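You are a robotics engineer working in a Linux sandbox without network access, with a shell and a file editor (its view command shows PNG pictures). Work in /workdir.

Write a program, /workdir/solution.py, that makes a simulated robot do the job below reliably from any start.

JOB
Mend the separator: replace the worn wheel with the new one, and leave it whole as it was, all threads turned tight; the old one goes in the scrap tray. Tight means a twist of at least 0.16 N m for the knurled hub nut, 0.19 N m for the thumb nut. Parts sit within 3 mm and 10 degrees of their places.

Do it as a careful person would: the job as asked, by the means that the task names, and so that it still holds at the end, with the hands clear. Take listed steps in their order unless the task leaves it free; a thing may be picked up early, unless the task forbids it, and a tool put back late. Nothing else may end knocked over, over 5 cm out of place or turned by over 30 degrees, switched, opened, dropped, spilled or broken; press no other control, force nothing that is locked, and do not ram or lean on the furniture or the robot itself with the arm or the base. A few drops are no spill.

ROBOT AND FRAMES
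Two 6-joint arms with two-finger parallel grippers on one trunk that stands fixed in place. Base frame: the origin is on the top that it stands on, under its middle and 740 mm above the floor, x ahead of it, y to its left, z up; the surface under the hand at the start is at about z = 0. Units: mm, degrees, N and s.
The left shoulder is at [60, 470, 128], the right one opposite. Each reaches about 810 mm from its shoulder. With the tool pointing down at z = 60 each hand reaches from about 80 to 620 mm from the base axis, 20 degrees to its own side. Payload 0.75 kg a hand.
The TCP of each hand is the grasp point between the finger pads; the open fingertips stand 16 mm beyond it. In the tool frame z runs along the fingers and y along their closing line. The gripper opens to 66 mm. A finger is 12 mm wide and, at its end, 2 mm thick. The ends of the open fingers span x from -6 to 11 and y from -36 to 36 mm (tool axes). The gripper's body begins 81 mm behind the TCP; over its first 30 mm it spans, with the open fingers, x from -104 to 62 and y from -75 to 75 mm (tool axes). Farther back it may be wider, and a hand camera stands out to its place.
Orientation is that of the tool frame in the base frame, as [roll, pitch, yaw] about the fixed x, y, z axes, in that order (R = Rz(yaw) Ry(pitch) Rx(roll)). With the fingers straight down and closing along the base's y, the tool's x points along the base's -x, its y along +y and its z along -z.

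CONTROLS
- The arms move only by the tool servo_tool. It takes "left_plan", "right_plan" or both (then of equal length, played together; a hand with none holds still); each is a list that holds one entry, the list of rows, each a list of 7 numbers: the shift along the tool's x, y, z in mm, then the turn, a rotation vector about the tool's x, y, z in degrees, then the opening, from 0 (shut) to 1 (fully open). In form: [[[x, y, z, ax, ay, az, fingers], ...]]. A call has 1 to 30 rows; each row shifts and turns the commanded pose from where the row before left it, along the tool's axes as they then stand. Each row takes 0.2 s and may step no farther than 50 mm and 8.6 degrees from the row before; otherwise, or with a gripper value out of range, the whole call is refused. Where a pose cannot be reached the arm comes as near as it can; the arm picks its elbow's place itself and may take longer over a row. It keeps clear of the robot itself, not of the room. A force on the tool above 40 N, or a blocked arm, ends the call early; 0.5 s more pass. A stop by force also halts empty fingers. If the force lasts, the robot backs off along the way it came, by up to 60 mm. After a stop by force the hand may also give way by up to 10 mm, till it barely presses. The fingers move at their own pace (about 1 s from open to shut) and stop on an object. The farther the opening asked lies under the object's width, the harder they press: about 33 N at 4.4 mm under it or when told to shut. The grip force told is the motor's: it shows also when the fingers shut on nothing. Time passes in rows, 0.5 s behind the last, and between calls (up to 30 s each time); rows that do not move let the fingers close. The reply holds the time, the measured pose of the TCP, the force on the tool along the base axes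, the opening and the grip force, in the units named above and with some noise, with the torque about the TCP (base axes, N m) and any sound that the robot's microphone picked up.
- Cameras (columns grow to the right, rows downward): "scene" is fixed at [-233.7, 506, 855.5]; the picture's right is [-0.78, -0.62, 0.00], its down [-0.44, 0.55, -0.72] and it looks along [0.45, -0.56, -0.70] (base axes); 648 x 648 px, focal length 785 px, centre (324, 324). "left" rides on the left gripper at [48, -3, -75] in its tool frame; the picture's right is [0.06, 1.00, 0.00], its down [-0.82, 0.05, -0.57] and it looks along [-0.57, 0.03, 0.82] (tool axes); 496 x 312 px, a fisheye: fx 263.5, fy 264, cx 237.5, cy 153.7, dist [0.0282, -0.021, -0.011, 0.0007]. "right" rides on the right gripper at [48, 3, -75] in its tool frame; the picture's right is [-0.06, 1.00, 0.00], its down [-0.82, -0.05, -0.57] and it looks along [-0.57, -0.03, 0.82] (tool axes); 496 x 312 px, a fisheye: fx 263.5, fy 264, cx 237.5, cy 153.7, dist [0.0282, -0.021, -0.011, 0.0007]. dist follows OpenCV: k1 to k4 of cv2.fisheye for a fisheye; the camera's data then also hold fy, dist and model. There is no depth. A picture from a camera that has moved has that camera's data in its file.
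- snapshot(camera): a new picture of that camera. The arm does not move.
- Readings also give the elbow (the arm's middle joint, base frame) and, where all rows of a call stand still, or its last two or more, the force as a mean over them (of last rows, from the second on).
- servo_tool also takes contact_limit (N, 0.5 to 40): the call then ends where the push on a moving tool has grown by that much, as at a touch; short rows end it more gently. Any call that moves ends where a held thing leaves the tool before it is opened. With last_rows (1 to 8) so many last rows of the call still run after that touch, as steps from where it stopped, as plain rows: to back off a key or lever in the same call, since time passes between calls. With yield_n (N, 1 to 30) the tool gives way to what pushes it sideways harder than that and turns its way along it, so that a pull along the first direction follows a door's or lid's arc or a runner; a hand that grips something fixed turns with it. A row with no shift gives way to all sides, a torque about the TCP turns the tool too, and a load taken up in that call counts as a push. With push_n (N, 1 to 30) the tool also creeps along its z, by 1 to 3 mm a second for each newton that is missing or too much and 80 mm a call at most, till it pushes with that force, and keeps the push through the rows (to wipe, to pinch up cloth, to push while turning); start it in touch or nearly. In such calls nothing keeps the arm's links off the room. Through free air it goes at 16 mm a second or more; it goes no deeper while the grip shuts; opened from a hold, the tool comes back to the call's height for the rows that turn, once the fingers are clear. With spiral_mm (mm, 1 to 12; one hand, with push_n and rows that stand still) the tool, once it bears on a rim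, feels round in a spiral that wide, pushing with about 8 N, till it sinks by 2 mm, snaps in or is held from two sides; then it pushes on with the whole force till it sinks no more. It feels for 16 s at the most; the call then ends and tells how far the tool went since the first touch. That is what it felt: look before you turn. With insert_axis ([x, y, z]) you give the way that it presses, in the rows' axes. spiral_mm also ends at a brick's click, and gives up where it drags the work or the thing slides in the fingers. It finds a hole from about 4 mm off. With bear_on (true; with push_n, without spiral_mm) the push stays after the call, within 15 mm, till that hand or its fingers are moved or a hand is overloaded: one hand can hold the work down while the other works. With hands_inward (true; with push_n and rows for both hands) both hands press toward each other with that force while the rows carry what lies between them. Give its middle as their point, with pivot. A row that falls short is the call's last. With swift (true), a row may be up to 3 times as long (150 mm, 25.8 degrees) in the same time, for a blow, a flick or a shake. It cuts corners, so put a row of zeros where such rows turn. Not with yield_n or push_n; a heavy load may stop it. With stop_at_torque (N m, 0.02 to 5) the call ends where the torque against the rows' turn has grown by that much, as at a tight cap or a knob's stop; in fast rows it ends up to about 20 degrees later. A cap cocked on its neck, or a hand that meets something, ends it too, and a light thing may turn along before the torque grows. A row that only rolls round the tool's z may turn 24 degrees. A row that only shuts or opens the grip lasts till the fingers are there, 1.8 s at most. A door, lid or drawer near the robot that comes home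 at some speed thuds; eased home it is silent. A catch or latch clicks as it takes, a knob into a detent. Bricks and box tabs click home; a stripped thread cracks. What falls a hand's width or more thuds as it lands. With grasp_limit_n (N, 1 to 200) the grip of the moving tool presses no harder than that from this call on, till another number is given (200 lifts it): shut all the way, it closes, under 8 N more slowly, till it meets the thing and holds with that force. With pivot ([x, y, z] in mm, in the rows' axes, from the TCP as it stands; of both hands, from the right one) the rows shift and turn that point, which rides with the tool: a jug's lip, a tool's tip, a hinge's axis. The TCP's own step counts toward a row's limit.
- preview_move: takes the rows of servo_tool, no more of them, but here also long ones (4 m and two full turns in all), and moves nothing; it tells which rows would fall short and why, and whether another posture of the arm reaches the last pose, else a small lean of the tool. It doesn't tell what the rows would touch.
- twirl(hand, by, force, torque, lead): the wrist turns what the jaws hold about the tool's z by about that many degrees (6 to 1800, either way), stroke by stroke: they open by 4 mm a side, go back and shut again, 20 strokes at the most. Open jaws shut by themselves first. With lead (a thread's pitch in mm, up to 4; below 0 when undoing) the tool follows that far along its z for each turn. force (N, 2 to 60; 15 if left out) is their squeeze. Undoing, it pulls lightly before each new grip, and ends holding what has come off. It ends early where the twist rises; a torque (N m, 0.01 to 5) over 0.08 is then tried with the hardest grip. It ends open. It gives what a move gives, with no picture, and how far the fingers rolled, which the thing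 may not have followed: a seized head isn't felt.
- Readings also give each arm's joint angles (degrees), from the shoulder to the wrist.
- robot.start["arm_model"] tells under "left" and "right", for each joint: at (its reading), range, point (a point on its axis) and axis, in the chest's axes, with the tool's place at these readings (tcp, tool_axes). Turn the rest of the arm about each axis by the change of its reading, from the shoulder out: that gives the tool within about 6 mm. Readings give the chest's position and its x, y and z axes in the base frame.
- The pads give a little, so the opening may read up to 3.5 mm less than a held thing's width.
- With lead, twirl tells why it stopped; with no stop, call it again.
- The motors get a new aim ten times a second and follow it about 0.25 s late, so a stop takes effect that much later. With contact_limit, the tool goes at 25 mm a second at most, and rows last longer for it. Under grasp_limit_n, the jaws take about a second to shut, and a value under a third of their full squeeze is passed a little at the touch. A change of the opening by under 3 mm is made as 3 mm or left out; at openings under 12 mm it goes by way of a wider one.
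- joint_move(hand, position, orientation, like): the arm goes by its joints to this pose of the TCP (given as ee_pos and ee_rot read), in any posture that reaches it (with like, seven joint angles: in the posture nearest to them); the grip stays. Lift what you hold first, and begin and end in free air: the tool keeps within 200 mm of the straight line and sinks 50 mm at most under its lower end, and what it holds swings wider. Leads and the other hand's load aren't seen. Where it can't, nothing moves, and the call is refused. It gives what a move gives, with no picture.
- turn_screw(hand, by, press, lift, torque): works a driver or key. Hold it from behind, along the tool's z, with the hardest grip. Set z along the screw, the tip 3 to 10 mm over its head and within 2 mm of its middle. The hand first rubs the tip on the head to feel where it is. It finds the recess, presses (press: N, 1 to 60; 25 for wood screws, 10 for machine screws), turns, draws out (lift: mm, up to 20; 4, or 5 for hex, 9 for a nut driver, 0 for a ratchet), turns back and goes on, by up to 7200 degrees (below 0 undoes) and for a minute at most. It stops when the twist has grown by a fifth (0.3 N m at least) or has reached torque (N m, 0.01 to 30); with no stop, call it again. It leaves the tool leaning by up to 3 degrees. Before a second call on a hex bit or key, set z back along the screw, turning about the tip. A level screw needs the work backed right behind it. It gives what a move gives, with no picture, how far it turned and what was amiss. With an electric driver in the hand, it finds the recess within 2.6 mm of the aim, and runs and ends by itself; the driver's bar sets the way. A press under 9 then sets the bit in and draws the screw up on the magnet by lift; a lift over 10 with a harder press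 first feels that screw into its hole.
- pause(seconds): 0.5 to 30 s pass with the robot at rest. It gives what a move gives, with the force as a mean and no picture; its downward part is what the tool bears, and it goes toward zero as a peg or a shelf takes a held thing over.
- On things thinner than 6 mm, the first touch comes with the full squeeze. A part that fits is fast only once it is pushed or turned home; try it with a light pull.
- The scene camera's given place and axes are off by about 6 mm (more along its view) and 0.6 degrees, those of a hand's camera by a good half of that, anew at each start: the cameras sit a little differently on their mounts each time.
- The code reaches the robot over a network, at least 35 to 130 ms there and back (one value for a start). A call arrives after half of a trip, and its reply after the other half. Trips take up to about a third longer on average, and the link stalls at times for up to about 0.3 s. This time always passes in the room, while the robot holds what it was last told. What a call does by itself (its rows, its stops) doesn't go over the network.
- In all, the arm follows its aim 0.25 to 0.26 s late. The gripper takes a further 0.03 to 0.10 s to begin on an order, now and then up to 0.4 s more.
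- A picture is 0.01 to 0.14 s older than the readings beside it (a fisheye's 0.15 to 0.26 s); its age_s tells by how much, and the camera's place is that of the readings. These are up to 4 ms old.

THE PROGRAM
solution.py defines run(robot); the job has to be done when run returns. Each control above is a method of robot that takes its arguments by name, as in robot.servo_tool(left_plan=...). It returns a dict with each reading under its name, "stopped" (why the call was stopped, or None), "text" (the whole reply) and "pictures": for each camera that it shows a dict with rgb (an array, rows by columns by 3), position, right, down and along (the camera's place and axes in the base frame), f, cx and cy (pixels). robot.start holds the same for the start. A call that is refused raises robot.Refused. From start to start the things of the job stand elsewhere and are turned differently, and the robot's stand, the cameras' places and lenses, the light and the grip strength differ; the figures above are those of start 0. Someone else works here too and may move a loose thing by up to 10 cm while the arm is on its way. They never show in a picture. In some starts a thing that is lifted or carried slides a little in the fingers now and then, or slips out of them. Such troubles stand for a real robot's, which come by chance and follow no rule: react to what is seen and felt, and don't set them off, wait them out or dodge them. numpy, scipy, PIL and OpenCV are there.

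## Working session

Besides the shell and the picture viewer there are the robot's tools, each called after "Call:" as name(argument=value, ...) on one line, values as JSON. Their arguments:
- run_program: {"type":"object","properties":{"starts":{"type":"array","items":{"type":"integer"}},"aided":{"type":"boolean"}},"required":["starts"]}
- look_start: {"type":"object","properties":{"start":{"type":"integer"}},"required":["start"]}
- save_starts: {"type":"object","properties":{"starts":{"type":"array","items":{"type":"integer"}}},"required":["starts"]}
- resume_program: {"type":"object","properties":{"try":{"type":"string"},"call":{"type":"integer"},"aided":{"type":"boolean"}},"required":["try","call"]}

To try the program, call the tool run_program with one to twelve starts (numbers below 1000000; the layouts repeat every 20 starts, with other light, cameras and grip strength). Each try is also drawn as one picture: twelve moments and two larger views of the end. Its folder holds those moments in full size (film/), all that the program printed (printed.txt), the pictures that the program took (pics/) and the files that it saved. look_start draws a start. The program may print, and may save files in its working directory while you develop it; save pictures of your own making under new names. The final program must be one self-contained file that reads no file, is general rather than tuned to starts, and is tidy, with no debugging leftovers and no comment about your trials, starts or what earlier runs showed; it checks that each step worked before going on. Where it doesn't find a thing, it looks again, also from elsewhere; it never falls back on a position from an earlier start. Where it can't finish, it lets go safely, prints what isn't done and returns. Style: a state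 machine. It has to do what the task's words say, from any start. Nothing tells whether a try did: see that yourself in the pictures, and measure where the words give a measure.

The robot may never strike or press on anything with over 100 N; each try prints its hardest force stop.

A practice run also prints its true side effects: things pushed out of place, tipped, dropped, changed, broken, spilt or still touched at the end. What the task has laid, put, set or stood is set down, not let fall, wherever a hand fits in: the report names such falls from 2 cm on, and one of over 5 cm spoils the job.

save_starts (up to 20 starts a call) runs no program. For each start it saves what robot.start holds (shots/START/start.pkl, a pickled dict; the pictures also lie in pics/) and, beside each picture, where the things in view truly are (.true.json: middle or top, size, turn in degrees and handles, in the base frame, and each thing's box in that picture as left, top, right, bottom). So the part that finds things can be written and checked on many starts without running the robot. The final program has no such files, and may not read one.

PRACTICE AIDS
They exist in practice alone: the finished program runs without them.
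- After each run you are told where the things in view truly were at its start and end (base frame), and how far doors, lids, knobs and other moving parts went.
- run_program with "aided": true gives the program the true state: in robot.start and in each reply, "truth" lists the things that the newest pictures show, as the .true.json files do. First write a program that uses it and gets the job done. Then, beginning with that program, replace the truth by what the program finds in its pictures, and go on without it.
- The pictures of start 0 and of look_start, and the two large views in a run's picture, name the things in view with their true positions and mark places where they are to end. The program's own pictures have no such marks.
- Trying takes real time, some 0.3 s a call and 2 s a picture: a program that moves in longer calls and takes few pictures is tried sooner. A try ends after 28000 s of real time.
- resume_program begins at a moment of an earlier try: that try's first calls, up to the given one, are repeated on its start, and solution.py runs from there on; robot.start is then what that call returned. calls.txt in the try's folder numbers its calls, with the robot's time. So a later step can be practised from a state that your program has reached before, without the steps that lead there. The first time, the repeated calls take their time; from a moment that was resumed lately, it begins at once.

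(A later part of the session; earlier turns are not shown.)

View /workdir/runs/018_start77/film.png

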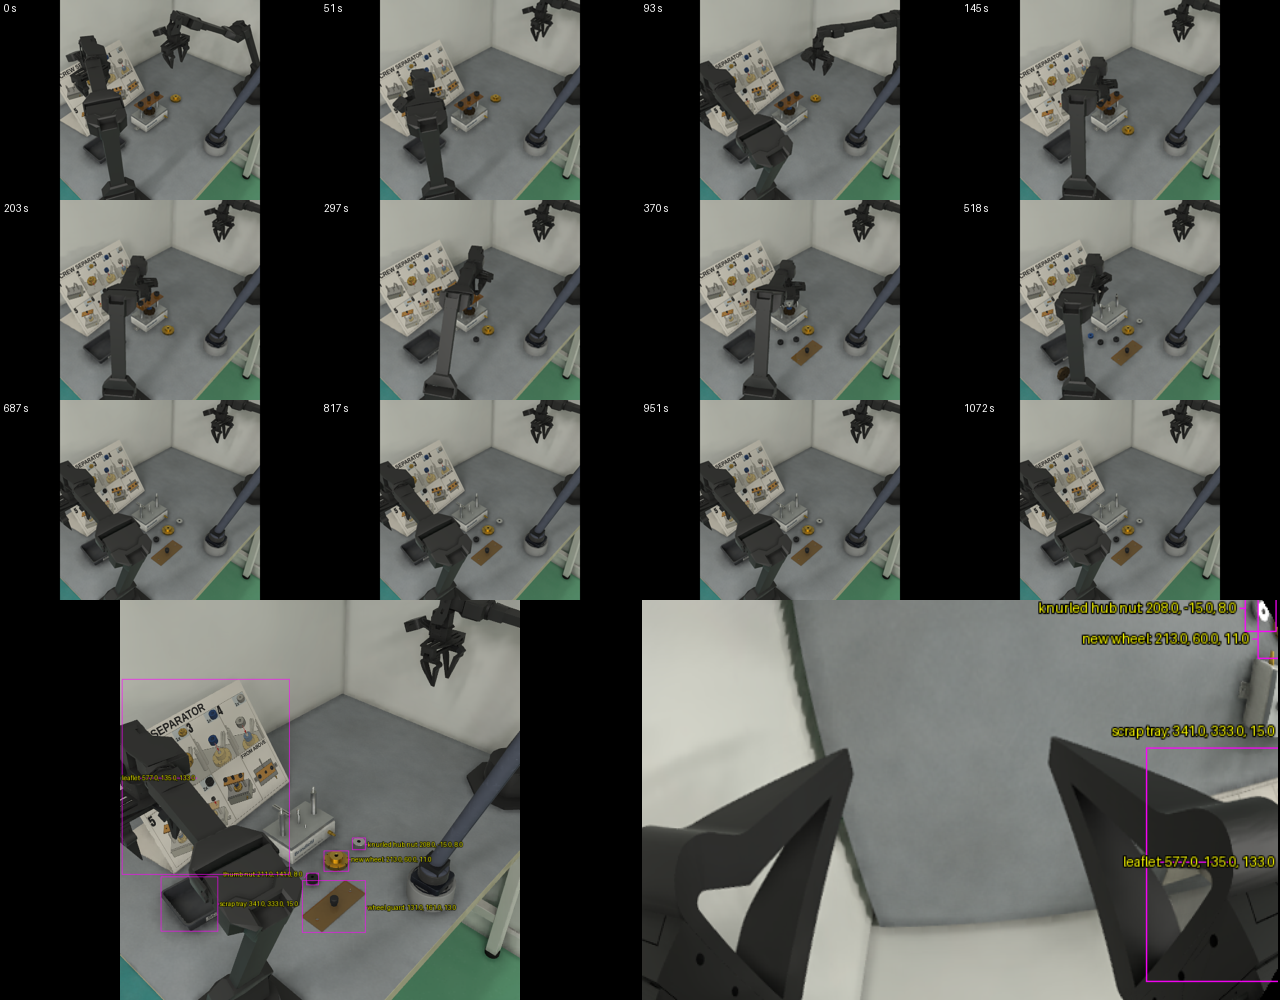

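```bash
cd /workdir && awk '/FLIP begins/{p=1} p' runs/018_start79/trace.txt | cut -c1-250 | head -90
```

```text
!! FLIP begins
== fetch [hub nut] call 300 t 597 cpu 57
   sight [302] left hub nut -> [247.5,183.9,15.,-44.8,179.5] T[249.,177.]z0y179t0 sup 0.85 d[1.1,0.5,-0.6,0.4,-0.2,-0.]
   note hub nut astray
   lower [304] tcp [242.6,177.8,18.6] w 118 op 41.9 F [-0.5,-0.4,-0.1] Mz -0.02 err [0.4,-1.3,-0.6,0.,-0.1,0.1]
   settle [305] err [0.5,0.2,-0.7,0.4,-0.,0.1]
   shut [306] tcp [242.9,180.4,18.8] w 118 op 29.1 F [-0.1,-2.8,3.] Mz 0.01 sq 33.3
== park [hub nut] call 307 t 609 cpu 58
   spot [73.4,98.8,14.6,146.1,93.] rest [73.4,98.8,13.7,135.4,90.]
   grip [310] True off [-1.8,0.1,6.3] at [75.4,100.5,35.3,145.1,92.7] T[73.,103.]z17y46t87 sup 0.86 d[0.6,-0.6,0.9,0.4,0.4,-0.] | sup 0.86 d[0.4,-0.4,-0.4,0.2,0.2,-0.]
   lower [311] tcp [76.2,97.8,18.5] w 42 op 29.1 F [-0.3,0.6,0.3] Mz 0.02 load [74.1,99.9,12.7] STOP err [0.3,1.5,6.2,0.3,0.1,-0.1]
   sight [314] left hub nut -> [75.8,100.4,13.4,134.,89.7] T[73.,102.]z-5y44t90 sup 0.71 d[0.6,0.4,-0.4,0.2,0.2,-0.4]
   note hub nut astray
== fetch [hub nut] call 314 t 625 cpu 61
   sight [316] left hub nut -> [76.6,100.6,13.,121.8,86.] T[73.,102.]z-5y44t90 sup 0.75 d[-1.2,1.2,-0.4,2.6,2.6,0.8]
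   note hub nut astray
   lower [318] tcp [63.4,109.9,24.8] w 45 op 41.0 F [1.,1.2,1.3] Mz 0.01 err [-1.7,-2.2,0.1,-0.3,0.3,-0.1]
   settle [322] err [-0.3,0.1,0.2,0.2,0.1,0.]
   shut [323] tcp [64.6,112.3,24.9] w 45 op 28.8 F [-0.1,-0.3,0.4] Mz 0.03 sq 32.9
== park [hub nut] call 324 t 640 cpu 62
   spot [267.7,-55.6,0.,-74.9,0.] rest [267.7,-55.6,0.,-74.9,0.]
   grip [326] True off [-3.3,0.1,20.4] at [265.6,-53.4,9.9,-75.5,2.1] T[265.,-58.]z7y-116t175 sup 0.58 d[0.1,-0.1,-1.2,0.6,2.1,-0.4] | sup 0.58 d[0.3,-0.1,-0.1,0.5,0.4,-0.5]
   lower [327] tcp [255.5,-53.,20.2] w -111 op 28.8 F [-0.1,-0.2,0.6] Mz 0.01 load [266.5,-52.6,2.7] STOP err [-1.4,2.6,10.1,1.7,0.1,-0.2]
   sight [330] left hub nut -> [265.8,-52.4,0.7,-74.9,0.] T[266.,-57.]z0y-116t175 sup 0.71 d[0.3,0.5,0.7,0.2,-0.2,-0.]
== fetch [hub nut] call 330 t 654 cpu 66
!! FLIP done
   roughness 27.6
   sight [332] left hub nut -> [265.8,-52.5,16.6,105.1,180.] T[266.,-57.]z0y-116t175 sup 0.74 d[-0.,-0.1,-0.1,0.1,-0.1,0.]
   note hub nut astray
== fetch [hub nut] call 332 t 658 cpu 66
   roughness 24.9
   sight [334] left hub nut -> [266.5,-53.2,15.3,105.1,180.] T[266.,-57.]z0y-116t175 sup 0.63 d[2.7,-0.7,-1.2,0.,0.4,0.]
   note hub nut astray
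   lower [336] tcp [259.5,-53.4,20.4] w 54 op 40.6 F [-0.6,3.2,0.2] Mz -0.02 err [-0.,-2.1,0.9,-0.4,0.2,-0.]
   settle [339] err [-0.1,0.,-0.3,0.7,0.3,-0.2]
   shut [340] tcp [258.4,-51.5,19.4] w 54 op 28.5 F [-0.4,0.,3.] Mz -0.06 sq 33.2
== park [hub nut] call 341 t 672 cpu 67
   spot [73.4,98.8,15.,130.6,93.] rest [73.4,98.8,14.2,135.9,90.]
   grip [343] True off [-4.,0.,8.3] at [75.1,100.9,39.1,128.9,93.5] T[72.,103.]z23y-136t93 sup 0.81 d[0.7,-0.8,-0.2,-0.8,-0.3,-0.6] | sup 0.83 d[0.6,-0.7,-0.4,-0.6,0.1,-0.6]
   lower [344] tcp [75.6,94.3,22.2] w 43 op 28.5 F [-0.9,1.2,-0.6] Mz 0.01 load [73.6,96.1,13.4] STOP err [-0.4,-1.9,6.3,-0.4,-0.2,-0.1]
   sight [347] left hub nut -> [74.4,94.9,13.6,135.3,89.7] T[71.,98.]z-3y-136t90 sup 0.70 d[-0.8,-0.7,-0.6,0.2,0.2,4.9]
   note hub nut astray
== fetch [hub nut] call 347 t 684 cpu 70
!! LOST on its side
== find [hub nut] call 347 t 684 cpu 70
   likely [349] hub nut -> ['[67.6,105.9,12.7,-34.3,81.]', '[113.2,204.5,14.3,-43.8,89.1]', '[72.8,104.7,16.3,-0.,175.1]'] T[71.,98.]z-3y-136t90  cpu 77
   pinpoint [353] hub nut [67.6,105.9,12.7,-34.3,81.] -> None T[71.,98.]z-3y-136t90 ['0.44', '0.47', '0.40', '0.44', '0.42', '0.37', '0.51', '0.48', '0.36', '0.56', '0.52', '0.46', '0.49', '0.52', '0.46', '0.44', '0.49', '0.48']  cpu 84
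   pinpoint [359] hub nut [113.2,204.5,14.3,-43.8,89.1] -> None  ['0.22', '0.23', '0.27', '0.27', '0.22', '0.24', '0.31', '0.31', '0.43', '0.44', '0.43', '0.49', '0.47', '0.45', '0.23', '0.23', '0.12', '0.17']  cpu 97
   likely [361] hub nut -> ['[101.7,151.8,14.3,45.7,91.1]'] T[71.,98.]z-3y-136t90  cpu 104
   pinpoint [367] hub nut [101.7,151.8,14.3,45.7,91.1] -> None T[71.,98.]z-3y-136t90 ['0.14', '0.19', '0.16', '0.22', '0.20', '0.23', '0.34', '0.34', '0.43', '0.44', '0.46', '0.45', '0.25', '0.25', '0.19', '0.19', '0.17', '0.20']  cpu 113
   likely [370] hub nut -> ['[336.8,134.7,73.7,-95.7,92.6]', '[340.5,135.5,65.1,-101.9,94.8]', '[540.5,-43.3,13.2,2.3,85.5]', '[-79.5,-97.8,14.,5.1,88.5]'] T[71.,98.]z-3y-136t90  cpu 145
   pinpoint [376] hub nut [336.8,134.7,73.7,-95.7,92.6] -> None T[71.,98.]z-3y-136t90 ['0.17', '0.25', '0.30', '0.34', '0.37', '0.50', '0.33', '0.30', '0.26']  cpu 159
   pinpoint [383] hub nut [540.5,-43.3,13.2,2.3,85.5] -> [515.9,-36.4,10.2,1.,58.3] T[71.,98.]z-3y-136t90 ['0.46', '0.37', '0.52', '0.45', '0.51', '0.25', '0.68', '0.67', '0.44', '0.46', '0.43', '0.42', '0.38', '0.39', '0.48', '0.48', '0.44', '0.45']
   note hub nut astray
== fetch [hub nut] call 383 t 856 cpu 171
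   sight [385] right hub nut -> [518.9,-40.4,9.2,-0.4,46.6] T[71.,98.]z-3y-136t90 sup 0.70 d[0.9,1.2,-1.,1.5,-11.7,1.5]
   note hub nut astray
   lower [387] tcp [520.9,-36.6,31.6] w -32 op 41.3 F [-6.9,-6.,5.9] Mz 0.02 err [-0.3,2.8,4.,0.2,-0.1,0.3]
   settle [392] err [-0.5,-1.5,-2.,-0.3,0.,-0.4]
   shut [393] tcp [523.5,-43.2,25.9] w -33 op 0.0 F [0.5,0.8,0.4] Mz -0.01 sq 24.8
!! fetch: the fingers missed the hub nut
== recover [hub nut] call 393 t 882 cpu 172
== find [hub nut] call 395 t 886 cpu 172
   likely [397] hub nut -> ['[317.4,106.2,73.4,-4.7,90.]', '[323.4,-20.5,64.9,-0.1,83.6]', '[317.6,105.3,63.2,-4.2,87.2]', '[316.3,3.4,130.3,-15.3,90.4]'] T[71.,98.]z-3y-136t90  cpu 193
   pinpoint [404] hub nut [317.4,106.2,73.4,-4.7,90.] -> None T[71.,98.]z-3y-136t90 ['0.20', '0.24', '0.33', '0.42', '0.32', '0.37', '0.23', '0.21', '0.22']  cpu 208
   pinpoint [410] hub nut [323.4,-20.5,64.9,-0.1,83.6] -> None T[71.,98.]z-3y-136t90 ['0.32', '0.31', '0.33', '0.40', '0.40', '0.55', '0.25', '0.28', '0.32']  cpu 223
   pinpoint [416] hub nut [317.6,105.3,63.2,-4.2,87.2] -> None T[71.,98.]z-3y-136t90 ['0.26', '0.32', '0.46', '0.32', '0.37', '0.46', '0.26', '0.18', '0.23']  cpu 237
   pinpoint [422] hub nut [316.3,3.4,130.3,-15.3,90.4] -> None T[71.,98.]z-3y-136t90 ['0.28', '0.30', '0.26', '0.29', '0.39', '0.31', '0.39', '0.28', '0.26']  cpu 251
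   likely [425] hub nut -> ['[309.1,-10.9,64.1,-104.3,95.6]', '[311.,-10.,73.3,-101.4,94.4]', '[356.9,-8.9,64.7,-58.3,84.7]', '[330.1,-7.7,130.4,-178.5,91.]'] T[71.,98.]z-3y-136t90  cpu 263
   pinpoint [432] hub nut [356.9,-8.9,64.7,-58.3,84.7] -> None T[71.,98.]z-3y-136t90 ['0.23', '0.30', '0.28', '0.35', '0.36', '0.46', '0.33', '0.32', '0.26']  cpu 276
   likely [434] hub nut -> ['[339.9,-9.5,131.5,89.6,92.]', '[-79.5,-98.7,14.,4.3,88.2]', '[366.1,-12.3,65.8,81.5,91.1]', '[382.8,-9.9,14.,-1.5,88.9]'] T[71.,98.]z-3y-136t90  cpu 309
   pinpoint [434] hub nut [-79.5,-98.7,14.,4.3,88.2] -> None T[71.,98.]z-3y-136t90 []  cpu 309
   pinpoint [438] hub nut [382.8,-9.9,14.,-1.5,88.9] -> None T[71.,98.]z-3y-136t90 ['0.10', '0.07', '0.14', '0.14', '0.16', '0.21', '0.03', '0.07', '0.52', '0.51', '0.17', '0.43', '0.19', '0.31', '0.25', '0.20', '0.24', '0.15']  cpu 316
   likely [440] hub nut -> ['[283.,51.1,64.1,1.1,87.6]', '[314.4,88.5,131.7,8.7,87.6]', '[322.4,87.5,63.9,-3.6,20.8]'] T[71.,98.]z-3y-136t90  cpu 336
   pinpoint [446] hub nut [283.,51.1,64.1,1.1,87.6] -> [277.7,69.5,52.6,0.7,86.9] T[71.,98.]z-3y-136t90 ['0.27', '0.34', '0.22', '0.46', '0.56', '0.43', '0.30', '0.37', '0.28']  cpu 347
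   note hub nut astray
== fetch [hub nut] call 446 t 1167 cpu 347
!! fetch: no hand gets at the hub nut
== recover [hub nut] call 446 t 1167 cpu 352
== fetch [hub nut] call 447 t 1183 cpu 352
!! fetch: no hand gets at the hub nut
== recover [hub nut] call 447 t 1183 cpu 356
== fetch [hub nut] call 448 t 1189 cpu 356
!! fetch: no hand gets at the hub nut
== recover [hub nut] call 448 t 1189 cpu 362
== fetch [hub nut] call 449 t 1195 cpu 362
!! fetch: no hand gets at the hub nut
== finish [hub nut] call 449 t 1195 cpu 367
!! Not done: the hub nut isn't on its seat; the wheel guard isn't on its seat; the right thumb nut isn't on its seat; the left thumb nut isn't on its seat.
drags [-2.,0.,1.,4.,0.,-1.,1.,2.,1.,2.,6.,0.,3.,4.,2.,0.,4.,2.]
```

```bash
cd /workdir && awk '/FLIP begins/{p=1} /== put_on/{if(p)exit} p' runs/018_start73/trace.txt | cut -c1-230 | head -120
```

```text
!! FLIP begins
== fetch [hub nut] call 301 t 639 cpu 59
   sight [305] right hub nut -> [165.2,-1.7,15.6,16.5,177.9] T[159.,1.]z0y-135t0 sup 0.92 d[-0.9,1.7,-0.7,-1.2,-1.7,0.]
   note hub nut astray
== fetch [hub nut] call 305 t 653 cpu 61
   sight [307] right hub nut -> [165.1,-1.7,15.5,-1.5,178.] T[159.,1.]z0y-135t0 sup 0.89 d[-0.1,-0.1,-0.,0.3,-0.2,0.]
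   note hub nut astray
   lower [309] tcp [168.5,-11.1,17.8] w 11 op 41.6 F [-0.1,-3.7,1.6] Mz -0.04 err [1.4,-2.2,-1.9,-0.3,-0.2,-0.5]
   settle [314] err [2.3,0.1,-0.,-0.,-0.3,-0.4]
   shut [315] tcp [167.1,-7.7,19.8] w 12 op 28.3 F [1.8,1.6,3.9] Mz -0.03 sq 32.9
== park [hub nut] call 316 t 668 cpu 62
   spot [212.6,-64.4,15.,-130.1,93.] rest [212.7,-64.4,14.2,-45.3,90.]
   grip [318] True off [-0.9,-0.,7.3] at [212.8,-65.4,35.7,-130.5,92.7] T[203.,-58.]z13y48t87 sup 0.82 d[-0.2,0.3,-0.2,0.1,0.1,0.] | sup 0.82 d[-0.2,0.2,0.1,0.1,0.1,0.]
   lower [319] tcp [215.3,-66.4,22.] w -114 op 28.3 F [-0.3,0.,-0.3] Mz -0.01 load [212.4,-63.4,16.] STOP err [0.,0.7,9.,0.5,0.4,-0.1]
   sight [322] right hub nut -> [212.4,-63.8,13.4,-90.4,90.3] T[203.,-57.]z-7y45t90 sup 0.85 d[-0.,0.7,-0.8,-0.2,-0.2,-0.5]
   note hub nut astray
== fetch [hub nut] call 322 t 683 cpu 65
   sight [325] left hub nut -> [217.5,-59.5,14.1,49.,83.7] T[203.,-57.]z-7y45t90 sup 0.76 d[-2.8,1.,0.7,3.8,5.4,-6.8]
   note hub nut astray
   lower [327] tcp [210.3,-50.6,22.8] w 34 op 41.3 F [-0.7,2.2,-0.1] Mz 0.05 err [3.2,-0.7,-4.3,0.3,0.2,0.7]
   settle [331] err [0.1,0.2,1.1,0.4,-0.,0.1]
   shut [332] tcp [206.2,-51.2,28.2] w 33 op 0.0 F [1.,-4.5,-1.] Mz 0.02 sq 17.5
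!! fetch: the fingers missed the hub nut
== recover [hub nut] call 332 t 706 cpu 67
== find [hub nut] call 334 t 710 cpu 67
   likely [336] hub nut -> ['[227.4,-69.7,-0.3,0.,0.]', '[227.5,-69.8,15.6,-0.2,174.1]', '[222.4,99.5,66.2,-2.1,97.4]', '[238.3,98.9,64.1,-2.1,82.5]'] T[220.,-71.]z0y6t180  cpu 85
   pinpoint [342] hub nut [227.4,-69.7,-0.3,0.,0.] -> [227.9,-69.8,15.5,-0.1,174.5] T[220.,-71.]z0y6t180 ['0.80', '0.78', '0.77', '0.80', '0.66', '0.66', '0.63', '0.54', '0.52', '0.48', '0.57', '0.47', '0.71', '0.68', '0.78', '0.8
   note hub nut astray
== fetch [hub nut] call 342 t 743 cpu 97
   sight [345] left hub nut -> [229.7,-69.5,14.8,-0.4,175.6] T[220.,-71.]z0y6t180 sup 0.66 d[1.8,-0.7,-0.8,2.7,7.8,-0.6]
   note hub nut astray
   lower [347] tcp [217.,-71.3,20.] w 87 op 42.0 F [-4.,-0.4,9.3] Mz 0.14 err [-4.8,-0.7,0.9,0.5,-0.8,-0.7]
   settle [352] err [-3.9,-1.2,1.5,-0.2,0.,0.1]
   shut [353] tcp [235.3,-70.7,20.] w 87 op 28.7 F [-3.1,-1.6,10.7] Mz 0.05 sq 33.1
== park [hub nut] call 354 t 776 cpu 99
   spot [120.8,296.3,15.6,-142.9,96.] rest [120.7,296.3,14.,-141.8,90.]
   grip [357] True off [2.4,-0.9,-0.4] at [118.9,294.6,34.,-140.5,96.] T[119.,297.]z1y-170t102 sup 0.57 d[-2.9,-3.,-1.3,0.3,-2.,3.6] | sup 0.55 d[-2.9,-2.8,-2.4,-0.9,-1.5,2.8]
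   lower [359] tcp [119.7,294.8,28.2] w -66 op 28.3 F [0.7,-0.2,2.5] Mz -0.02 load [120.4,296.8,29.8] STOP err [2.5,3.3,22.2,-0.3,-0.4,-0.7]
!! park: something is in the way of the hub nut at [121. 296.]
== recover [hub nut] call 359 t 792 cpu 105
== park [hub nut] call 360 t 795 cpu 105
   spot [146.5,53.3,14.8,-94.,93.] rest [146.5,53.3,14.,-93.5,90.]
   grip [362] True off [1.4,-1.,1.3] at [143.1,52.3,32.8,-93.,92.8] T[137.,59.]z2y-146t99 sup 0.52 d[-0.,0.2,-2.,0.,-0.6,1.1]
   lower [364] tcp [144.2,52.2,27.7] w -12 op 28.3 F [0.5,-3.7,1.4] Mz 0.04 load [143.3,54.1,27.4] STOP err [-3.3,0.7,20.7,1.,0.6,0.]
!! park: something is in the way of the hub nut at [147.  53.]
== recover [hub nut] call 364 t 806 cpu 107
== park [hub nut] call 365 t 809 cpu 107
   spot [59.,301.6,13.9,178.,90.] rest [59.,301.6,13.9,178.,90.]
   [367 servo_tool] left hand out of reach, approached as far as the arm can: row 1 (row 1: the arm would meet the robot's body; short by 10.0 mm and 0.0 degrees)
   grip [368] False off [1.4,-1.,1.3] at [59.6,301.1,48.6,177.6,89.4] T[61.,298.]z19y115t96 sup 0.58 d[-0.,-0.3,-1.,-0.3,-2.7,0.8] | sup 0.30 d[-1.7,0.1,-1.7,0.1,-0.3,-0.2]
   [369 servo_tool] left hand out of reach, approached as far as the arm can: row 2 (row 2: the arm would meet the robot's body; short by 3.0 mm and 0.0 degrees)
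   lower [369] tcp [58.7,300.8,47.7] w -90 op 28.3 F [-0.1,-1.8,0.7] Mz 0.00 load [60.6,301.8,47.5] err [1.6,0.2,41.5,-0.8,-0.7,-0.4]
!! park: something is in the way of the hub nut at [ 59. 302.]
== recover [hub nut] call 369 t 822 cpu 111
== park [hub nut] call 370 t 825 cpu 111
   spot [161.2,235.8,13.9,-137.,90.] rest [161.2,235.8,13.9,-137.,90.]
   grip [372] False off [1.4,-1.,1.3] at [155.8,235.,34.5,-137.7,90.9] T[156.,239.]z4y161t97 sup 0.46 d[0.4,0.5,-6.9,2.3,-2.9,0.5]
   lower [374] tcp [156.1,232.2,27.] w -68 op 28.3 F [0.2,-0.1,2.6] Mz 0.03 load [156.8,234.3,26.8] STOP err [-4.4,-1.6,20.6,0.1,0.5,-0.7]
!! park: something is in the way of the hub nut at [161. 236.]
== recover [hub nut] call 374 t 846 cpu 125
== park [hub nut] call 375 t 849 cpu 125
   spot [239.,-58.4,13.9,178.,90.] rest [239.,-58.4,13.9,178.,90.]
   grip [377] True off [-2.5,-0.5,7.4] at [237.5,-58.4,26.6,178.2,89.2] T[237.,-61.]z3y117t97 sup 0.65 d[0.7,-0.6,-7.2,0.,-1.6,0.3]
   lower [379] tcp [234.7,-59.9,27.8] w -109 op 28.3 F [0.5,-1.1,0.8] Mz -0.03 load [237.5,-59.6,20.4] STOP err [-2.4,-0.5,14.5,-0.1,0.1,-0.4]
   sight [382] left hub nut -> [236.6,-61.6,13.,176.9,84.5] T[235.,-63.]z-4y88t90 sup 0.72 d[0.2,-1.,-1.,-0.2,-5.4,-2.1]
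   note hub nut astray
== fetch [hub nut] call 382 t 874 cpu 141
   sight [387] right hub nut -> None T[235.,-63.]z-4y88t90 sup 0.50 d[-3.3,-0.4,0.,-0.1,1.7,5.2]
   note hub nut astray
   lower [389] tcp [252.2,-66.4,24.7] w 113 op 41.3 F [2.,3.1,-1.8] Mz 0.00 err [-0.5,-1.6,-0.1,0.2,-0.1,0.1]
   settle [390] err [-0.3,-0.5,-0.4,1.,-0.4,0.3]
   shut [391] tcp [252.6,-64.2,25.] w 113 op 29.0 F [0.1,2.1,-0.5] Mz -0.04 sq 33.6
== park [hub nut] call 392 t 904 cpu 143
   spot [147.,-18.7,0.,-46.5,0.] rest [147.,-18.7,0.,-46.5,0.]
   grip [395] True off [-6.5,0.,24.9] at [150.7,-16.5,20.6,-46.3,1.7] T[147.,-17.]z20y130t5 sup 0.87 d[-0.3,0.5,-5.9,1.3,0.7,0.3]
   lower [396] tcp [156.6,-24.7,22.8] w -124 op 29.0 F [-0.4,-0.2,2.7] Mz -0.03 load [149.,-16.5,-0.3] STOP err [2.2,1.5,7.1,0.5,-0.1,-0.7]
   sight [399] right hub nut -> [149.8,-17.4,-1.2,-46.5,0.] T[146.,-18.]z0y130t0 sup 0.91 d[-0.3,0.4,-1.2,0.2,0.1,0.]
== fetch [hub nut] call 399 t 924 cpu 147
!! FLIP done
   roughness 4.1
   sight [402] left hub nut -> [153.8,-16.5,-0.6,-46.5,0.] T[146.,-18.]z0y130t0 sup 0.87 d[0.1,0.,0.6,0.2,0.2,-0.]
   lower [404] tcp [154.7,-14.4,16.7] w 32 op 40.9 F [0.4,0.4,3.] Mz -0.02 STOP err [0.5,2.5,-5.2,1.4,0.5,-0.]
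   settle [408] err [0.3,0.1,-0.2,-0.7,-0.1,-0.]
   shut [409] tcp [154.2,-16.3,22.] w 32 op 29.0 F [0.8,0.6,0.2] Mz -0.01 sq 32.9
```

```bash
cd /workdir && grep -B12 -A14 "!! fetch: the fingers missed the spacer" runs/018_start78/trace.txt | cut -c1-210; echo; echo ==== 82; grep -B6 -A10 "!! unscrew: the fingers met" runs/018_start82/trace.txt | cut -c1-210; echo ==== 76;  grep -B3 -A3 "calibrate" runs/018_start76/trace.txt | cut -c1-260
```

```text
   settle [244] err [-0.6,-0.4,-0.4,-0.4,0.5,0.4]
   push 6 {} [246] tcp [339.6,61.3,86.7] w 118 op 28.2 F [0.,0.1,-1.2] Mz 0.00 load [338.4,58.,57.]
== press_home [new wheel] call 246 t 501 cpu 47
   roll 6 [247] tcp [339.7,61.,79.] w 123 op 27.5 F [0.8,0.1,8.1] Mz -0.14 load [338.6,57.4,49.3]
   push 8 {} [249] tcp [339.4,61.2,78.9] w 123 op 27.5 F [1.2,-0.2,-3.] Mz -0.05 load [338.3,57.7,49.2] STOP
== check_seated [new wheel] call 252 t 510 cpu 47
   seated new wheel -> -1.1818459307703222 T[330.,60.]z50y-89t0 sup 0.76 d[0.5,0.5,-1.2,-0.4,-0.,-0.]
== fetch [spacer collar] call 253 t 510 cpu 47
   sight [255] left spacer collar -> [337.7,197.,1.2,150.4,0.] T[328.,199.]z0y62t0 sup 0.69 d[0.3,-0.8,0.2,0.4,-0.,-0.]
   lower [257] tcp [337.7,203.,18.3] w 134 op 37.4 F [-0.4,1.3,0.8] Mz 0.06 err [0.,3.5,-3.4,0.5,0.4,0.]
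   settle [262] err [-0.6,1.3,-0.4,0.4,1.1,0.5]
   shut [263] tcp [337.3,200.7,20.3] w 135 op 0.0 F [1.,-1.3,0.6] Mz -0.06 sq 23.5
!! fetch: the fingers missed the spacer collar
== recover [spacer collar] call 263 t 523 cpu 48
== find [spacer collar] call 265 t 527 cpu 48
   likely [267] spacer collar -> [] T[248.,140.]z0y83t0  cpu 48
   likely [269] spacer collar -> ['[257.1,137.1,-0.5,0.,0.]', '[256.,135.8,10.8,40.6,79.2]'] T[248.,140.]z0y83t0  cpu 50
   pinpoint [275] spacer collar [257.1,137.1,-0.5,0.,0.] -> [257.2,137.6,-0.6,0.,0.] T[248.,140.]z0y83t0 ['0.82', '0.82', '0.66', '0.64', '0.61', '0.52', '0.46', '0.48', '0.38', '0.37']  cpu 58
   note spacer collar astray
== fetch [spacer collar] call 275 t 554 cpu 58
   sight [278] left spacer collar -> [257.5,137.8,0.4,0.,0.] T[248.,140.]z0y83t0 sup 0.81 d[0.3,0.3,1.1,0.,0.2,-0.]
   note spacer collar astray
   lower [280] tcp [253.3,137.1,19.1] w -105 op 37.1 F [0.3,-0.7,1.2] Mz -0.01 err [0.4,0.5,-1.3,0.1,-0.2,-0.2]
   settle [283] err [-0.6,-0.,-0.1,0.7,0.5,0.]
   shut [284] tcp [253.9,134.3,22.3] w -105 op 22.4 F [0.1,0.,-0.7] Mz 0.05 sq 33.3
== park [spacer collar] call 285 t 580 cpu 60
   spot [238.1,78.2,0.,29.9,0.] rest [238.1,78.2,0.,29.9,0.]

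==== 82
   spot [207.6,94.9,0.,157.1,0.] rest [207.6,94.9,0.,157.1,0.]
   grip [76] True off [0.9,-0.,22.5] at [209.6,94.3,24.,157.6,0.3] T[211.,97.]z25y-135t0 T[330.,8.]z117y-90t0 sup 0.98 d[-0.2,0.1,1.,1.5,0.5,0.1] | sup 0.95 d[-0.,-0.6,0.4,0.4,0.1,0.]
   lower [77] tcp [209.1,92.,21.6] w -21 op 24.1 F [0.5,-0.5,2.1] Mz 0.02 load [209.1,92.6,-0.8] STOP err [1.4,-1.7,7.1,-0.2,-0.2,0.1]
   sight [80] left left thumb nut -> [209.7,92.4,-0.4,157.1,0.] T[211.,96.]z0y-134t0 T[330.,8.]z117y-90t0 sup 0.97 d[-0.5,-0.1,-0.4,0.,0.,-0.]
== unscrew [right thumb nut] call 80 t 165 cpu 25
   lower [82] tcp [329.4,-0.4,146.2] w -165 op 39.2 F [2.2,-4.2,1.3] Mz 0.03 err [2.8,-3.7,5.2,-0.7,-0.3,-0.]
!! unscrew: the fingers met something above the right thumb nut
== recover [right thumb nut] call 82 t 174 cpu 25
== find [right thumb nut] call 83 t 176 cpu 25
   seated right thumb nut -> 0.6031875888581055 T[211.,96.]z0y-134t0 T[330.,8.]z117y-90t0 sup 1.00 d[-0.1,-0.1,-3.3,-0.4,0.9,-0.] | sup 1.00 d[-0.1,-0.1,-7.2,-0.4,0.8,0.] | sup 0.19 d[0.,-0.2,0.9,0.2,0.2,-0.] |
== unscrew [right thumb nut] call 86 t 185 cpu 27
   lower [89] tcp [325.8,4.2,140.6] w -165 op 37.0 F [2.8,-5.2,0.4] Mz -0.01 err [-0.8,0.8,-0.4,-0.1,-0.,0.1]
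   shut [90] tcp [325.3,4.,140.9] w -165 op 24.4 F [0.6,-1.,-0.5] Mz -0.06 sq 32.8
   roll 330 [91] tcp [326.2,4.3,142.] w 165 op 24.1 F [-0.8,0.2,1.4] Mz -0.03
   shut [95] tcp [325.7,3.6,141.6] w -165 op 24.4 F [-0.6,-0.5,-0.1] Mz 0.00 sq 32.8
   roll 330 [96] tcp [326.2,3.9,142.3] w 165 op 24.4 F [2.,-2.4,1.5] Mz -0.08
   shut [99] tcp [325.7,3.9,143.4] w -165 op 24.4 F [1.3,-1.2,-0.3] Mz -0.01 sq 33.9
==== 76
== survey [None] call 0 t 0 cpu 1
   calibrate left True [0.,-0.,0.1,-0.2,-1.7,1.5,0.,-0.,-0.2,-0.,-0.1,0.7,0.5,-5.1,0.2,-0.,0.1,0.7,1.3,-1.3,236.7,60.2,-0.] T[230.,60.]z112y-90t0
   leaflet [406.7,140.2,0.,7.5,64.] T[493.,149.]z0y-82t0
== find [scrap tray] call 11 t 24 cpu 11
   likely [11] scrap tray -> ['[244.6,319.6,0.6,0.5,0.]'] T[240.,320.]z0y-90t0  cpu 19
--
   sight [305] left hub nut -> [194.4,-78.4,16.5,165.,179.7] T[187.,-78.]z0y32t0 sup 0.83 d[-0.4,0.1,0.5,-0.1,-0.3,-0.]
   note hub nut astray
== fetch [hub nut] call 305 t 645 cpu 71
   calibrate right False [0.,0.,-0.,-0.,0.,-0.,0.,-0.,0.,-0.,-0.,0.8,-2.8,-7.,0.,-0.1,-0.1,-0.1,0.2,0.1,0.,0.,0.] T[72.,180.]z0y-135t0
!! fetch: the right arm can't be calibrated
== recover [hub nut] call 316 t 672 cpu 75
== fetch [hub nut] call 317 t 673 cpu 75
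   calibrate right False [0.,0.,-0.,-0.,0.,-0.,0.,-0.,0.,-0.,-0.,0.8,-2.8,-7.,0.,-0.1,-0.1,-0.1,0.2,0.1,0.,0.,0.] T[72.,180.]z0y-135t0
!! fetch: the right arm can't be calibrated
== recover [hub nut] call 327 t 689 cpu 79
== fetch [hub nut] call 328 t 691 cpu 79
   calibrate right True [-0.9,-0.3,0.1,1.2,-1.,4.2,-0.3,0.1,-0.2,0.1,-0.,0.6,-3.4,-8.5,-0.1,-0.1,-0.,1.4,-0.2,-1.,236.5,60.1,0.] T[72.,180.]z0y-135t0
   sight [340] right hub nut -> [193.,-77.6,15.5,171.,178.7] T[187.,-78.]z0y32t0 sup 0.92 d[-1.4,0.9,-0.9,1.3,0.6,0.]
   note hub nut astray
   lower [342] tcp [199.6,-81.2,19.5] w 86 op 42.2 F [0.8,-0.4,1.7] Mz 0.08 err [0.3,-0.2,-0.3,0.2,-0.2,0.5]
```

```bash
cd /workdir && echo ==== 74; grep -B26 -A22 "!! press_home" runs/018_start74/trace.txt | cut -c1-220; echo ==== 80; awk '/== scrap/{p=1} /FLIP begins/{exit} p' runs/018_start80/trace.txt | grep -v "lower\|settle\|spot" | cut -c1-220 | head -80
```

```text
==== 74
== scrap [worn wheel] call 237 t 538 cpu 53
   sight [239] left scrap tray -> [343.2,311.5,3.,-0.5,0.] T[340.,320.]z0y-90t0 sup 0.73 d[-0.7,-3.1,0.3,-0.3,-0.5,-0.3]
   grip [241] True off [1.7,0.3,29.8] at [344.3,310.6,39.6,60.7,1.5] T[340.,316.]z38y-28t2 sup 0.71 d[-0.1,0.2,1.6,0.6,-1.4,0.1] | sup 0.67 d[-0.1,0.3,0.8,0.5,-0.4,0.1]
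   lower [242] tcp [344.3,311.5,34.1] w 29 op 27.4 F [1.2,0.4,-0.3] Mz 0.04 load [342.7,311.6,4.3] STOP err [-0.6,-0.1,7.6,-0.3,-0.1,0.]
   sight [245] left worn wheel -> [342.9,311.6,5.1,59.,0.] T[338.,317.]z4y-24t0 sup 0.92 d[0.2,0.,0.8,-0.3,-0.3,-0.8]
   note worn wheel scrapped
== fetch [new wheel] call 245 t 553 cpu 54
   sight [248] left new wheel -> [211.9,68.7,-2.5,-134.8,0.] T[210.,73.]z0y135t0 sup 0.80 d[-0.7,0.7,-1.2,0.4,0.2,-0.1] | sup 0.78 d[0.,-0.,0.,0.,0.,1.2]
   lower [250] tcp [207.4,67.7,26.7] w -125 op 42.1 F [-0.3,1.4,7.9] Mz -0.04 err [-2.2,-1.6,-0.8,0.1,-0.,-0.1]
   settle [255] err [0.9,-0.4,0.9,0.7,-0.5,0.2]
   shut [256] tcp [210.,68.6,28.4] w -125 op 28.6 F [-1.2,2.4,-0.3] Mz 0.01 sq 32.8
== put_on [new wheel] call 257 t 576 cpu 55
   grip [260] True off [1.5,0.4,30.3] at [331.3,54.1,110.7,-1.1,0.4] T[329.,60.]z111y-91t1 sup 0.70 d[0.3,-0.1,0.7,-0.6,-0.6,1.2] | sup 0.68 d[0.3,-0.1,0.6,-0.4,-0.5,1.2]
   settle [264] err [0.,0.3,-0.3,0.3,0.4,0.1]
   push 6 {} [266] tcp [334.,51.4,113.1] w -3 op 27.4 F [-0.3,0.1,-2.2] Mz 0.07 load [332.9,52.8,82.8] STOP
== press_home [new wheel] call 266 t 595 cpu 56
   [267 servo_tool] the left tool went since the first touch: [-0.7, 1.2, -3.8]
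   push 8 {'spiral_mm': 3} [268] tcp [333.5,52.7,107.1] w -3 op 27.4 F [-0.6,0.,0.3] Mz -0.02 load [333.,53.1,76.8] STOP
   roll 6 [269] tcp [333.6,52.9,106.5] w 2 op 27.4 F [-0.7,1.5,4.8] Mz -0.04 load [333.,53.3,76.2]
   push 8 {} [271] tcp [333.5,53.,106.1] w 2 op 27.4 F [-1.,0.4,-1.8] Mz -0.05 load [333.,53.3,75.8] STOP
   roll -12 [272] tcp [333.1,52.6,104.9] w -9 op 27.4 F [-1.8,3.,5.9] Mz 0.02 load [332.8,52.9,74.6]
   push 8 {} [274] tcp [333.2,52.7,103.7] w -9 op 27.4 F [-0.4,0.,-0.9] Mz -0.02 load [332.9,53.,73.3] STOP
   roll 19 [275] tcp [333.7,53.3,102.7] w 9 op 27.4 F [-2.2,3.8,6.5] Mz -0.02 load [333.,53.4,72.3]
   push 8 {} [277] tcp [333.6,53.2,102.2] w 9 op 27.4 F [0.2,-0.1,-0.8] Mz 0.01 load [332.9,53.3,71.8] STOP
   roll -26 [278] tcp [332.8,52.8,88.9] w -16 op 27.4 F [-2.4,3.8,4.3] Mz 0.03 load [332.7,53.2,58.6]
   push 8 {} [280] tcp [332.8,52.9,87.9] w -16 op 27.4 F [-1.,1.1,-1.4] Mz 0.05 load [332.7,53.2,57.6] STOP
!! press_home: the new wheel stops above its seat
== recover [new wheel] call 280 t 647 cpu 56
== park [new wheel] call 281 t 651 cpu 56
   spot [211.9,74.5,0.,14.8,0.] rest [211.9,74.5,0.,14.8,0.]
   grip [283] True off [2.8,0.2,29.4] at [213.6,74.8,26.8,22.1,2.9] T[212.,79.]z25y-68t5 sup 0.68 d[-1.,0.8,0.9,2.1,3.2,-0.2]
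   lower [284] tcp [214.5,73.8,30.3] w 24 op 27.4 F [0.8,0.,0.6] Mz -0.03 load [212.2,75.8,0.9] STOP err [1.1,0.5,7.5,0.,-0.2,-0.1]
   sight [287] left new wheel -> [211.9,75.8,-1.9,21.7,0.] T[209.,81.]z0y-68t0 sup 0.81 d[0.8,-1.3,-1.9,-0.6,-0.8,-0.] | sup 0.77 d[-0.1,0.1,-0.,-0.,-0.,1.9]
== fetch [new wheel] call 287 t 661 cpu 58
   sight [289] left new wheel -> [212.,75.7,-2.2,22.2,0.] T[209.,81.]z0y-68t0 sup 0.87 d[0.3,-0.2,-0.4,-0.4,-0.7,-0.] | sup 0.73 d[-0.1,0.1,0.2,-0.,-0.,0.5]
   lower [291] tcp [213.,74.3,27.3] w 31 op 42.4 F [0.,-0.4,1.2] Mz 0.06 err [-1.,0.1,-0.6,-0.1,-0.2,0.]
   settle [293] err [-0.4,0.5,-1.,0.4,-0.3,-0.1]
   shut [294] tcp [214.2,74.2,26.9] w 31 op 28.6 F [-1.8,1.8,2.1] Mz -0.01 sq 32.7
== put_on [new wheel] call 295 t 672 cpu 59
   grip [297] True off [2.7,0.1,28.8] at [330.9,56.4,110.3,0.3,1.1] T[329.,62.]z111y-89t1 sup 0.69 d[0.2,-0.,0.3,-1.1,-1.3,0.3] | sup 0.70 d[0.2,0.,0.3,-0.7,-1.,0.2]
   settle [299] err [-0.4,-0.3,-0.1,0.2,0.4,-0.3]
   push 6 {} [301] tcp [333.3,52.5,78.5] w -4 op 28.1 F [0.6,0.,-4.8] Mz -0.10 load [331.7,55.2,49.8] STOP
== press_home [new wheel] call 301 t 683 cpu 59
== check_seated [new wheel] call 304 t 686 cpu 60
   seated new wheel -> -1.2862713804786239 T[330.,60.]z50y-88t0 sup 0.81 d[0.4,-0.1,-1.3,-0.,-0.1,0.]
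== fetch [spacer collar] call 305 t 686 cpu 60
   sight [307] left spacer collar -> None T[148.,263.]z0y-56t0 
== find [spacer collar] call 307 t 693 cpu 61
   likely [309] spacer collar -> ['[152.4,258.7,-0.8,0.,0.]', '[147.7,252.7,13.5,75.2,108.3]'] T[148.,263.]z0y-56t0  cpu 61
==== 80
== scrap [worn wheel] call 206 t 433 cpu 40
   sight [208] left scrap tray -> [289.,320.,2.8,-0.7,0.] T[290.,320.]z0y-90t0 sup 0.87 d[0.8,-3.8,0.8,-0.2,-0.9,-0.9]
   grip [210] True off [3.8,0.,30.7] at [287.3,321.7,39.1,59.5,1.2] T[290.,318.]z38y-30t1 sup 0.69 d[-1.2,0.1,0.8,0.2,-1.3,0.] | sup 0.67 d[-1.3,0.1,0.4,0.1,-0.2,0.]
   sight [214] left worn wheel -> [288.7,319.6,4.1,59.2,0.] T[291.,316.]z4y-29t0 sup 0.90 d[0.3,0.2,-0.2,-0.1,-0.3,0.1]
   note worn wheel scrapped
== fetch [new wheel] call 214 t 448 cpu 41
   sight [217] left new wheel -> [161.2,-37.4,-0.9,-88.1,0.] T[160.,-38.]z0y-178t0 sup 0.82 d[-0.3,-0.2,0.3,-0.6,0.5,-0.2] | sup 0.77 d[0.,0.1,0.1,-0.,0.,1.7]
   shut [223] tcp [159.1,-38.5,28.3] w -69 op 28.6 F [-0.6,4.4,1.3] Mz 0.05 sq 32.9
== put_on [new wheel] call 224 t 466 cpu 43
   grip [226] True off [2.3,0.4,29.1] at [283.6,62.,113.2,0.7,1.8] T[282.,60.]z114y-90t1 sup 0.71 d[0.3,0.,0.1,-0.8,-0.9,0.6] | sup 0.70 d[0.3,0.,0.1,-0.6,-0.7,0.6]
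   push 6 {} [232] tcp [285.3,54.5,120.2] w 2 op 27.5 F [0.1,-0.3,2.5] Mz 0.02 load [284.,56.1,91.] STOP
   grip [234] True off [4.4,0.2,28.6] at [279.4,66.,108.5,6.3,6.6] T[279.,62.]z104y-84t8 sup 0.66 d[-1.2,1.7,0.6,5.2,3.5,1.7]
!! the new wheel sits badly in the fingers
== park [new wheel] call 234 t 483 cpu 44
   grip [236] True off [4.5,0.3,28.5] at [161.8,-41.4,28.,66.6,0.6] T[160.,-43.]z28y-24t1 sup 0.77 d[-0.1,0.,0.1,0.1,0.4,0.1] | sup 0.74 d[-0.1,0.,0.1,0.1,0.3,0.1]
   sight [240] left new wheel -> [162.,-37.3,0.,65.6,0.] T[160.,-38.]z0y-24t0 sup 0.78 d[0.7,-0.4,0.1,-0.4,-0.5,-0.1] | sup 0.67 d[-0.1,0.2,-0.,-0.,-0.,1.4]
== fetch [new wheel] call 240 t 495 cpu 46
   sight [242] left new wheel -> [162.3,-36.9,-0.9,66.3,0.] T[160.,-38.]z0y-24t0 sup 0.82 d[0.4,0.4,-0.9,0.,-0.7,0.1] | sup 0.75 d[-0.1,0.,-0.,-0.,-0.,3.1]
   shut [247] tcp [165.6,-37.5,29.] w 85 op 28.5 F [-0.8,2.,3.4] Mz -0.03 sq 33.5
== put_on [new wheel] call 248 t 506 cpu 47
   grip [250] True off [3.9,0.,29.8] at [281.,62.4,114.,0.9,1.5] T[280.,60.]z114y-89t1 sup 0.71 d[-0.2,0.5,-0.1,-1.,-1.2,0.8] | sup 0.69 d[-0.2,0.6,0.1,-0.7,-0.4,0.4]
   push 6 {} [255] tcp [285.8,55.3,121.1] w 2 op 27.4 F [0.8,-0.2,0.1] Mz -0.03 load [284.5,58.6,91.2] STOP
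   grip [257] True off [5.8,0.1,29.6] at [276.6,66.7,108.6,7.2,6.2] T[276.,63.]z105y-84t7 sup 0.76 d[-0.8,1.7,0.3,4.8,2.2,1.2]
   [260 servo_tool] stopped in row 2 (left hand): it sank and bears again, or is held from two sides; the commanded pose is now the measured one
   push 8 {'spiral_mm': 3} [260] tcp [282.,58.3,108.] w -5 op 27.4 F [-1.2,0.9,2.8] Mz 0.00 load [281.4,60.7,78.] STOP
== press_home [new wheel] call 260 t 537 cpu 48
   [261 servo_tool] the left tool went since the first touch: [-0.3, 0.5, -5.4]
   push 8 {'spiral_mm': 3} [262] tcp [281.9,58.9,102.6] w -4 op 27.4 F [-0.4,0.7,0.7] Mz -0.03 load [281.5,61.,72.5] STOP
   roll 6 [263] tcp [282.4,59.1,102.5] w 1 op 27.4 F [-1.4,5.4,4.3] Mz -0.04 load [281.5,61.,72.4]
   push 8 {} [265] tcp [282.5,59.3,101.8] w 1 op 27.4 F [0.1,1.4,1.1] Mz -0.01 load [281.6,61.2,71.7] STOP
   roll -12 [266] tcp [281.5,58.8,101.4] w -10 op 27.4 F [-3.1,5.6,4.1] Mz 0.02 load [281.7,61.1,71.4]
   push 8 {} [268] tcp [281.6,58.8,100.8] w -10 op 27.4 F [0.3,0.2,0.3] Mz -0.01 load [281.7,61.,70.7] STOP
   roll 19 [269] tcp [283.2,59.8,98.] w 8 op 27.4 F [-3.3,7.2,4.5] Mz -0.02 load [281.7,61.3,68.]
   push 8 {} [271] tcp [283.1,59.9,95.3] w 8 op 27.4 F [0.8,-0.1,-2.1] Mz 0.02 load [281.7,61.4,65.3] STOP
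   roll -26 [272] tcp [280.9,58.5,90.7] w -17 op 27.4 F [-4.3,6.7,5.7] Mz 0.06 load [281.7,61.,60.7]
   push 8 {} [274] tcp [281.,58.6,90.5] w -17 op 27.4 F [-0.1,0.5,-0.4] Mz -0.01 load [281.8,61.1,60.5] STOP
!! press_home: the new wheel stops above its seat
== recover [new wheel] call 274 t 589 cpu 48
== park [new wheel] call 275 t 592 cpu 48
   grip [277] True off [7.5,0.1,28.8] at [162.3,-40.,28.8,67.2,2.5] T[161.,-41.]z27y-24t3 sup 0.76 d[-1.7,0.,0.6,-0.1,3.4,-0.6]
   sight [281] left new wheel -> [163.,-40.4,-0.3,67.9,0.] T[161.,-42.]z0y-22t0 sup 0.74 d[0.5,-0.3,-0.2,-0.3,-0.6,-0.1] | sup 0.69 d[-0.1,0.2,-0.1,-0.,-0.,0.8]
== fetch [new wheel] call 281 t 603 cpu 50
   sight [283] left new wheel -> [162.9,-40.3,-0.8,68.,0.] T[161.,-42.]z0y-22t0 sup 0.84 d[0.1,0.,-0.6,-0.,-0.8,0.] | sup 0.77 d[-0.1,0.1,0.,-0.,-0.,0.]
   shut [291] tcp [165.4,-38.9,29.2] w 87 op 28.6 F [0.3,1.4,2.8] Mz 0.01 sq 33.5
== put_on [new wheel] call 292 t 617 cpu 51
   grip [294] True off [3.5,-0.1,29.9] at [279.1,61.3,112.4,1.6,1.8] T[278.,59.]z113y-89t1 sup 0.74 d[-0.1,0.5,-0.,-0.7,-1.3,0.8] | sup 0.75 d[-0.2,0.5,0.1,-0.6,-1.,0.8]
   push 6 {} [300] tcp [286.1,55.8,120.6] w 1 op 27.6 F [-0.9,0.8,-1.6] Mz 0.00 load [284.7,58.7,90.8] STOP
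   grip [302] True off [5.7,-0.1,29.1] at [279.5,67.7,109.5,7.3,7.2] T[279.,63.]z105y-84t8 sup 0.76 d[-1.1,1.9,0.8,5.5,3.3,0.7]
!! the new wheel sits badly in the fingers
== park [new wheel] call 302 t 634 cpu 52
   grip [304] True off [5.8,-0.1,29.] at [161.3,-38.5,24.1,66.3,0.7] T[160.,-40.]z24y-24t0 sup 0.71 d[-0.1,-0.,0.1,-0.1,0.1,-0.2] | sup 0.70 d[-0.1,-0.,0.1,-0.,0.1,-0.2]
   sight [308] left new wheel -> [161.1,-38.3,-0.1,65.5,0.] T[159.,-40.]z0y-23t0 sup 0.85 d[1.2,0.,-0.1,-0.3,-0.5,-0.1] | sup 0.74 d[-0.1,0.1,0.,-0.,-0.,1.]
== fetch [new wheel] call 308 t 644 cpu 53
   sight [310] left new wheel -> [161.3,-38.,-1.,67.2,0.] T[159.,-40.]z0y-23t0 sup 0.77 d[0.4,0.2,-1.,-0.1,-0.8,-0.] | sup 0.72 d[-0.1,0.1,-0.,-0.,-0.,1.7]
   shut [316] tcp [163.5,-37.8,28.9] w 86 op 28.6 F [-0.5,2.5,2.] Mz -0.04 sq 32.8
== put_on [new wheel] call 317 t 656 cpu 54
   grip [319] True off [3.4,-0.,29.6] at [278.4,59.4,116.1,0.5,1.4] T[277.,57.]z117y-90t1 sup 0.71 d[-0.3,0.8,0.3,-0.7,-0.8,0.1] | sup 0.73 d[-0.4,0.8,0.3,-0.5,-0.6,0.1]
   push 6 {} [326] tcp [286.4,53.7,121.] w 2 op 27.5 F [-0.3,0.7,0.3] Mz -0.01 load [285.3,55.8,91.3] STOP
   grip [328] True off [5.3,0.1,29.] at [279.,65.1,107.1,7.3,6.] T[279.,61.]z104y-84t7 sup 0.71 d[-0.8,1.7,0.5,5.2,2.5,1.2]
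!! the new wheel sits badly in the fingers
== park [new wheel] call 328 t 674 cpu 55
   grip [330] True off [5.4,0.1,28.9] at [162.4,-40.8,24.6,66.9,0.7] T[161.,-42.]z25y-24t1 sup 0.69 d[-0.2,-0.1,0.2,-0.2,0.1,-0.4] | sup 0.68 d[-0.1,-0.,0.1,-0.1,0.1,-0.3]
   sight [334] left new wheel -> [162.5,-37.5,-0.,66.3,0.] T[161.,-39.]z0y-23t0 sup 0.87 d[0.7,-0.3,0.,-0.3,-0.4,-0.1] | sup 0.75 d[-0.1,0.1,-0.,-0.,-0.,1.6]
== fetch [new wheel] call 334 t 686 cpu 58
   sight [336] left new wheel -> [163.,-37.3,-0.8,67.1,0.] T[161.,-39.]z0y-23t0 sup 0.83 d[0.6,0.1,-0.8,-0.2,-0.8,-0.] | sup 0.75 d[-0.2,0.1,-0.,-0.,-0.,0.9]
   shut [343] tcp [165.5,-35.6,29.8] w 85 op 28.5 F [-0.9,1.5,2.7] Mz 0.00 sq 33.3
== put_on [new wheel] call 344 t 699 cpu 59
   grip [346] True off [2.9,-0.1,30.5] at [280.5,63.3,115.,1.3,1.6] T[279.,61.]z116y-89t1 sup 0.72 d[-0.,0.3,0.1,-0.6,-1.2,0.7] | sup 0.72 d[-0.1,0.4,0.1,-0.5,-0.7,0.4]
   push 6 {} [354] tcp [285.1,56.3,121.4] w 1 op 27.5 F [-0.6,0.3,-2.5] Mz -0.01 load [283.6,59.3,90.9] STOP
   grip [356] True off [4.8,-0.,29.8] at [278.8,66.5,108.6,7.5,6.3] T[278.,62.]z105y-84t7 sup 0.76 d[-0.9,1.7,0.8,5.,2.5,1.1]
   [360 servo_tool] stopped in row 2 (left hand): it sank and bears again, or is held from two sides; the commanded pose is now the measured one
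   push 8 {'spiral_mm': 3} [360] tcp [281.5,60.1,79.1] w -6 op 27.5 F [-0.5,0.8,0.] Mz 0.00 load [280.7,62.4,49.1] STOP
== press_home [new wheel] call 360 t 731 cpu 60
== check_seated [new wheel] call 363 t 735 cpu 60
   seated new wheel -> -0.39677955954054767 T[280.,60.]z50y-91t0 sup 0.86 d[0.2,-0.5,-0.4,0.1,-0.4,0.]
== fetch [spacer collar] call 364 t 735 cpu 60
   sight [366] left spacer collar -> [201.9,202.5,-0.5,-74.8,0.] T[203.,200.]z0y-164t0 sup 0.83 d[-0.2,0.7,-0.5,-0.1,0.1,0.]
   shut [374] tcp [200.,201.2,19.5] w -72 op 22.8 F [-0.1,-0.5,0.3] Mz -0.04 sq 33.1
== put_on [spacer collar] call 375 t 751 cpu 62
   grip [377] True off [2.7,0.2,19.8] at [282.2,61.,107.6,0.,0.6] T[281.,58.]z107y-89t1 sup 0.89 d[-0.5,0.9,0.7,0.8,0.8,-0.] | sup 0.94 d[-0.2,0.6,0.2,0.2,0.2,0.]
```

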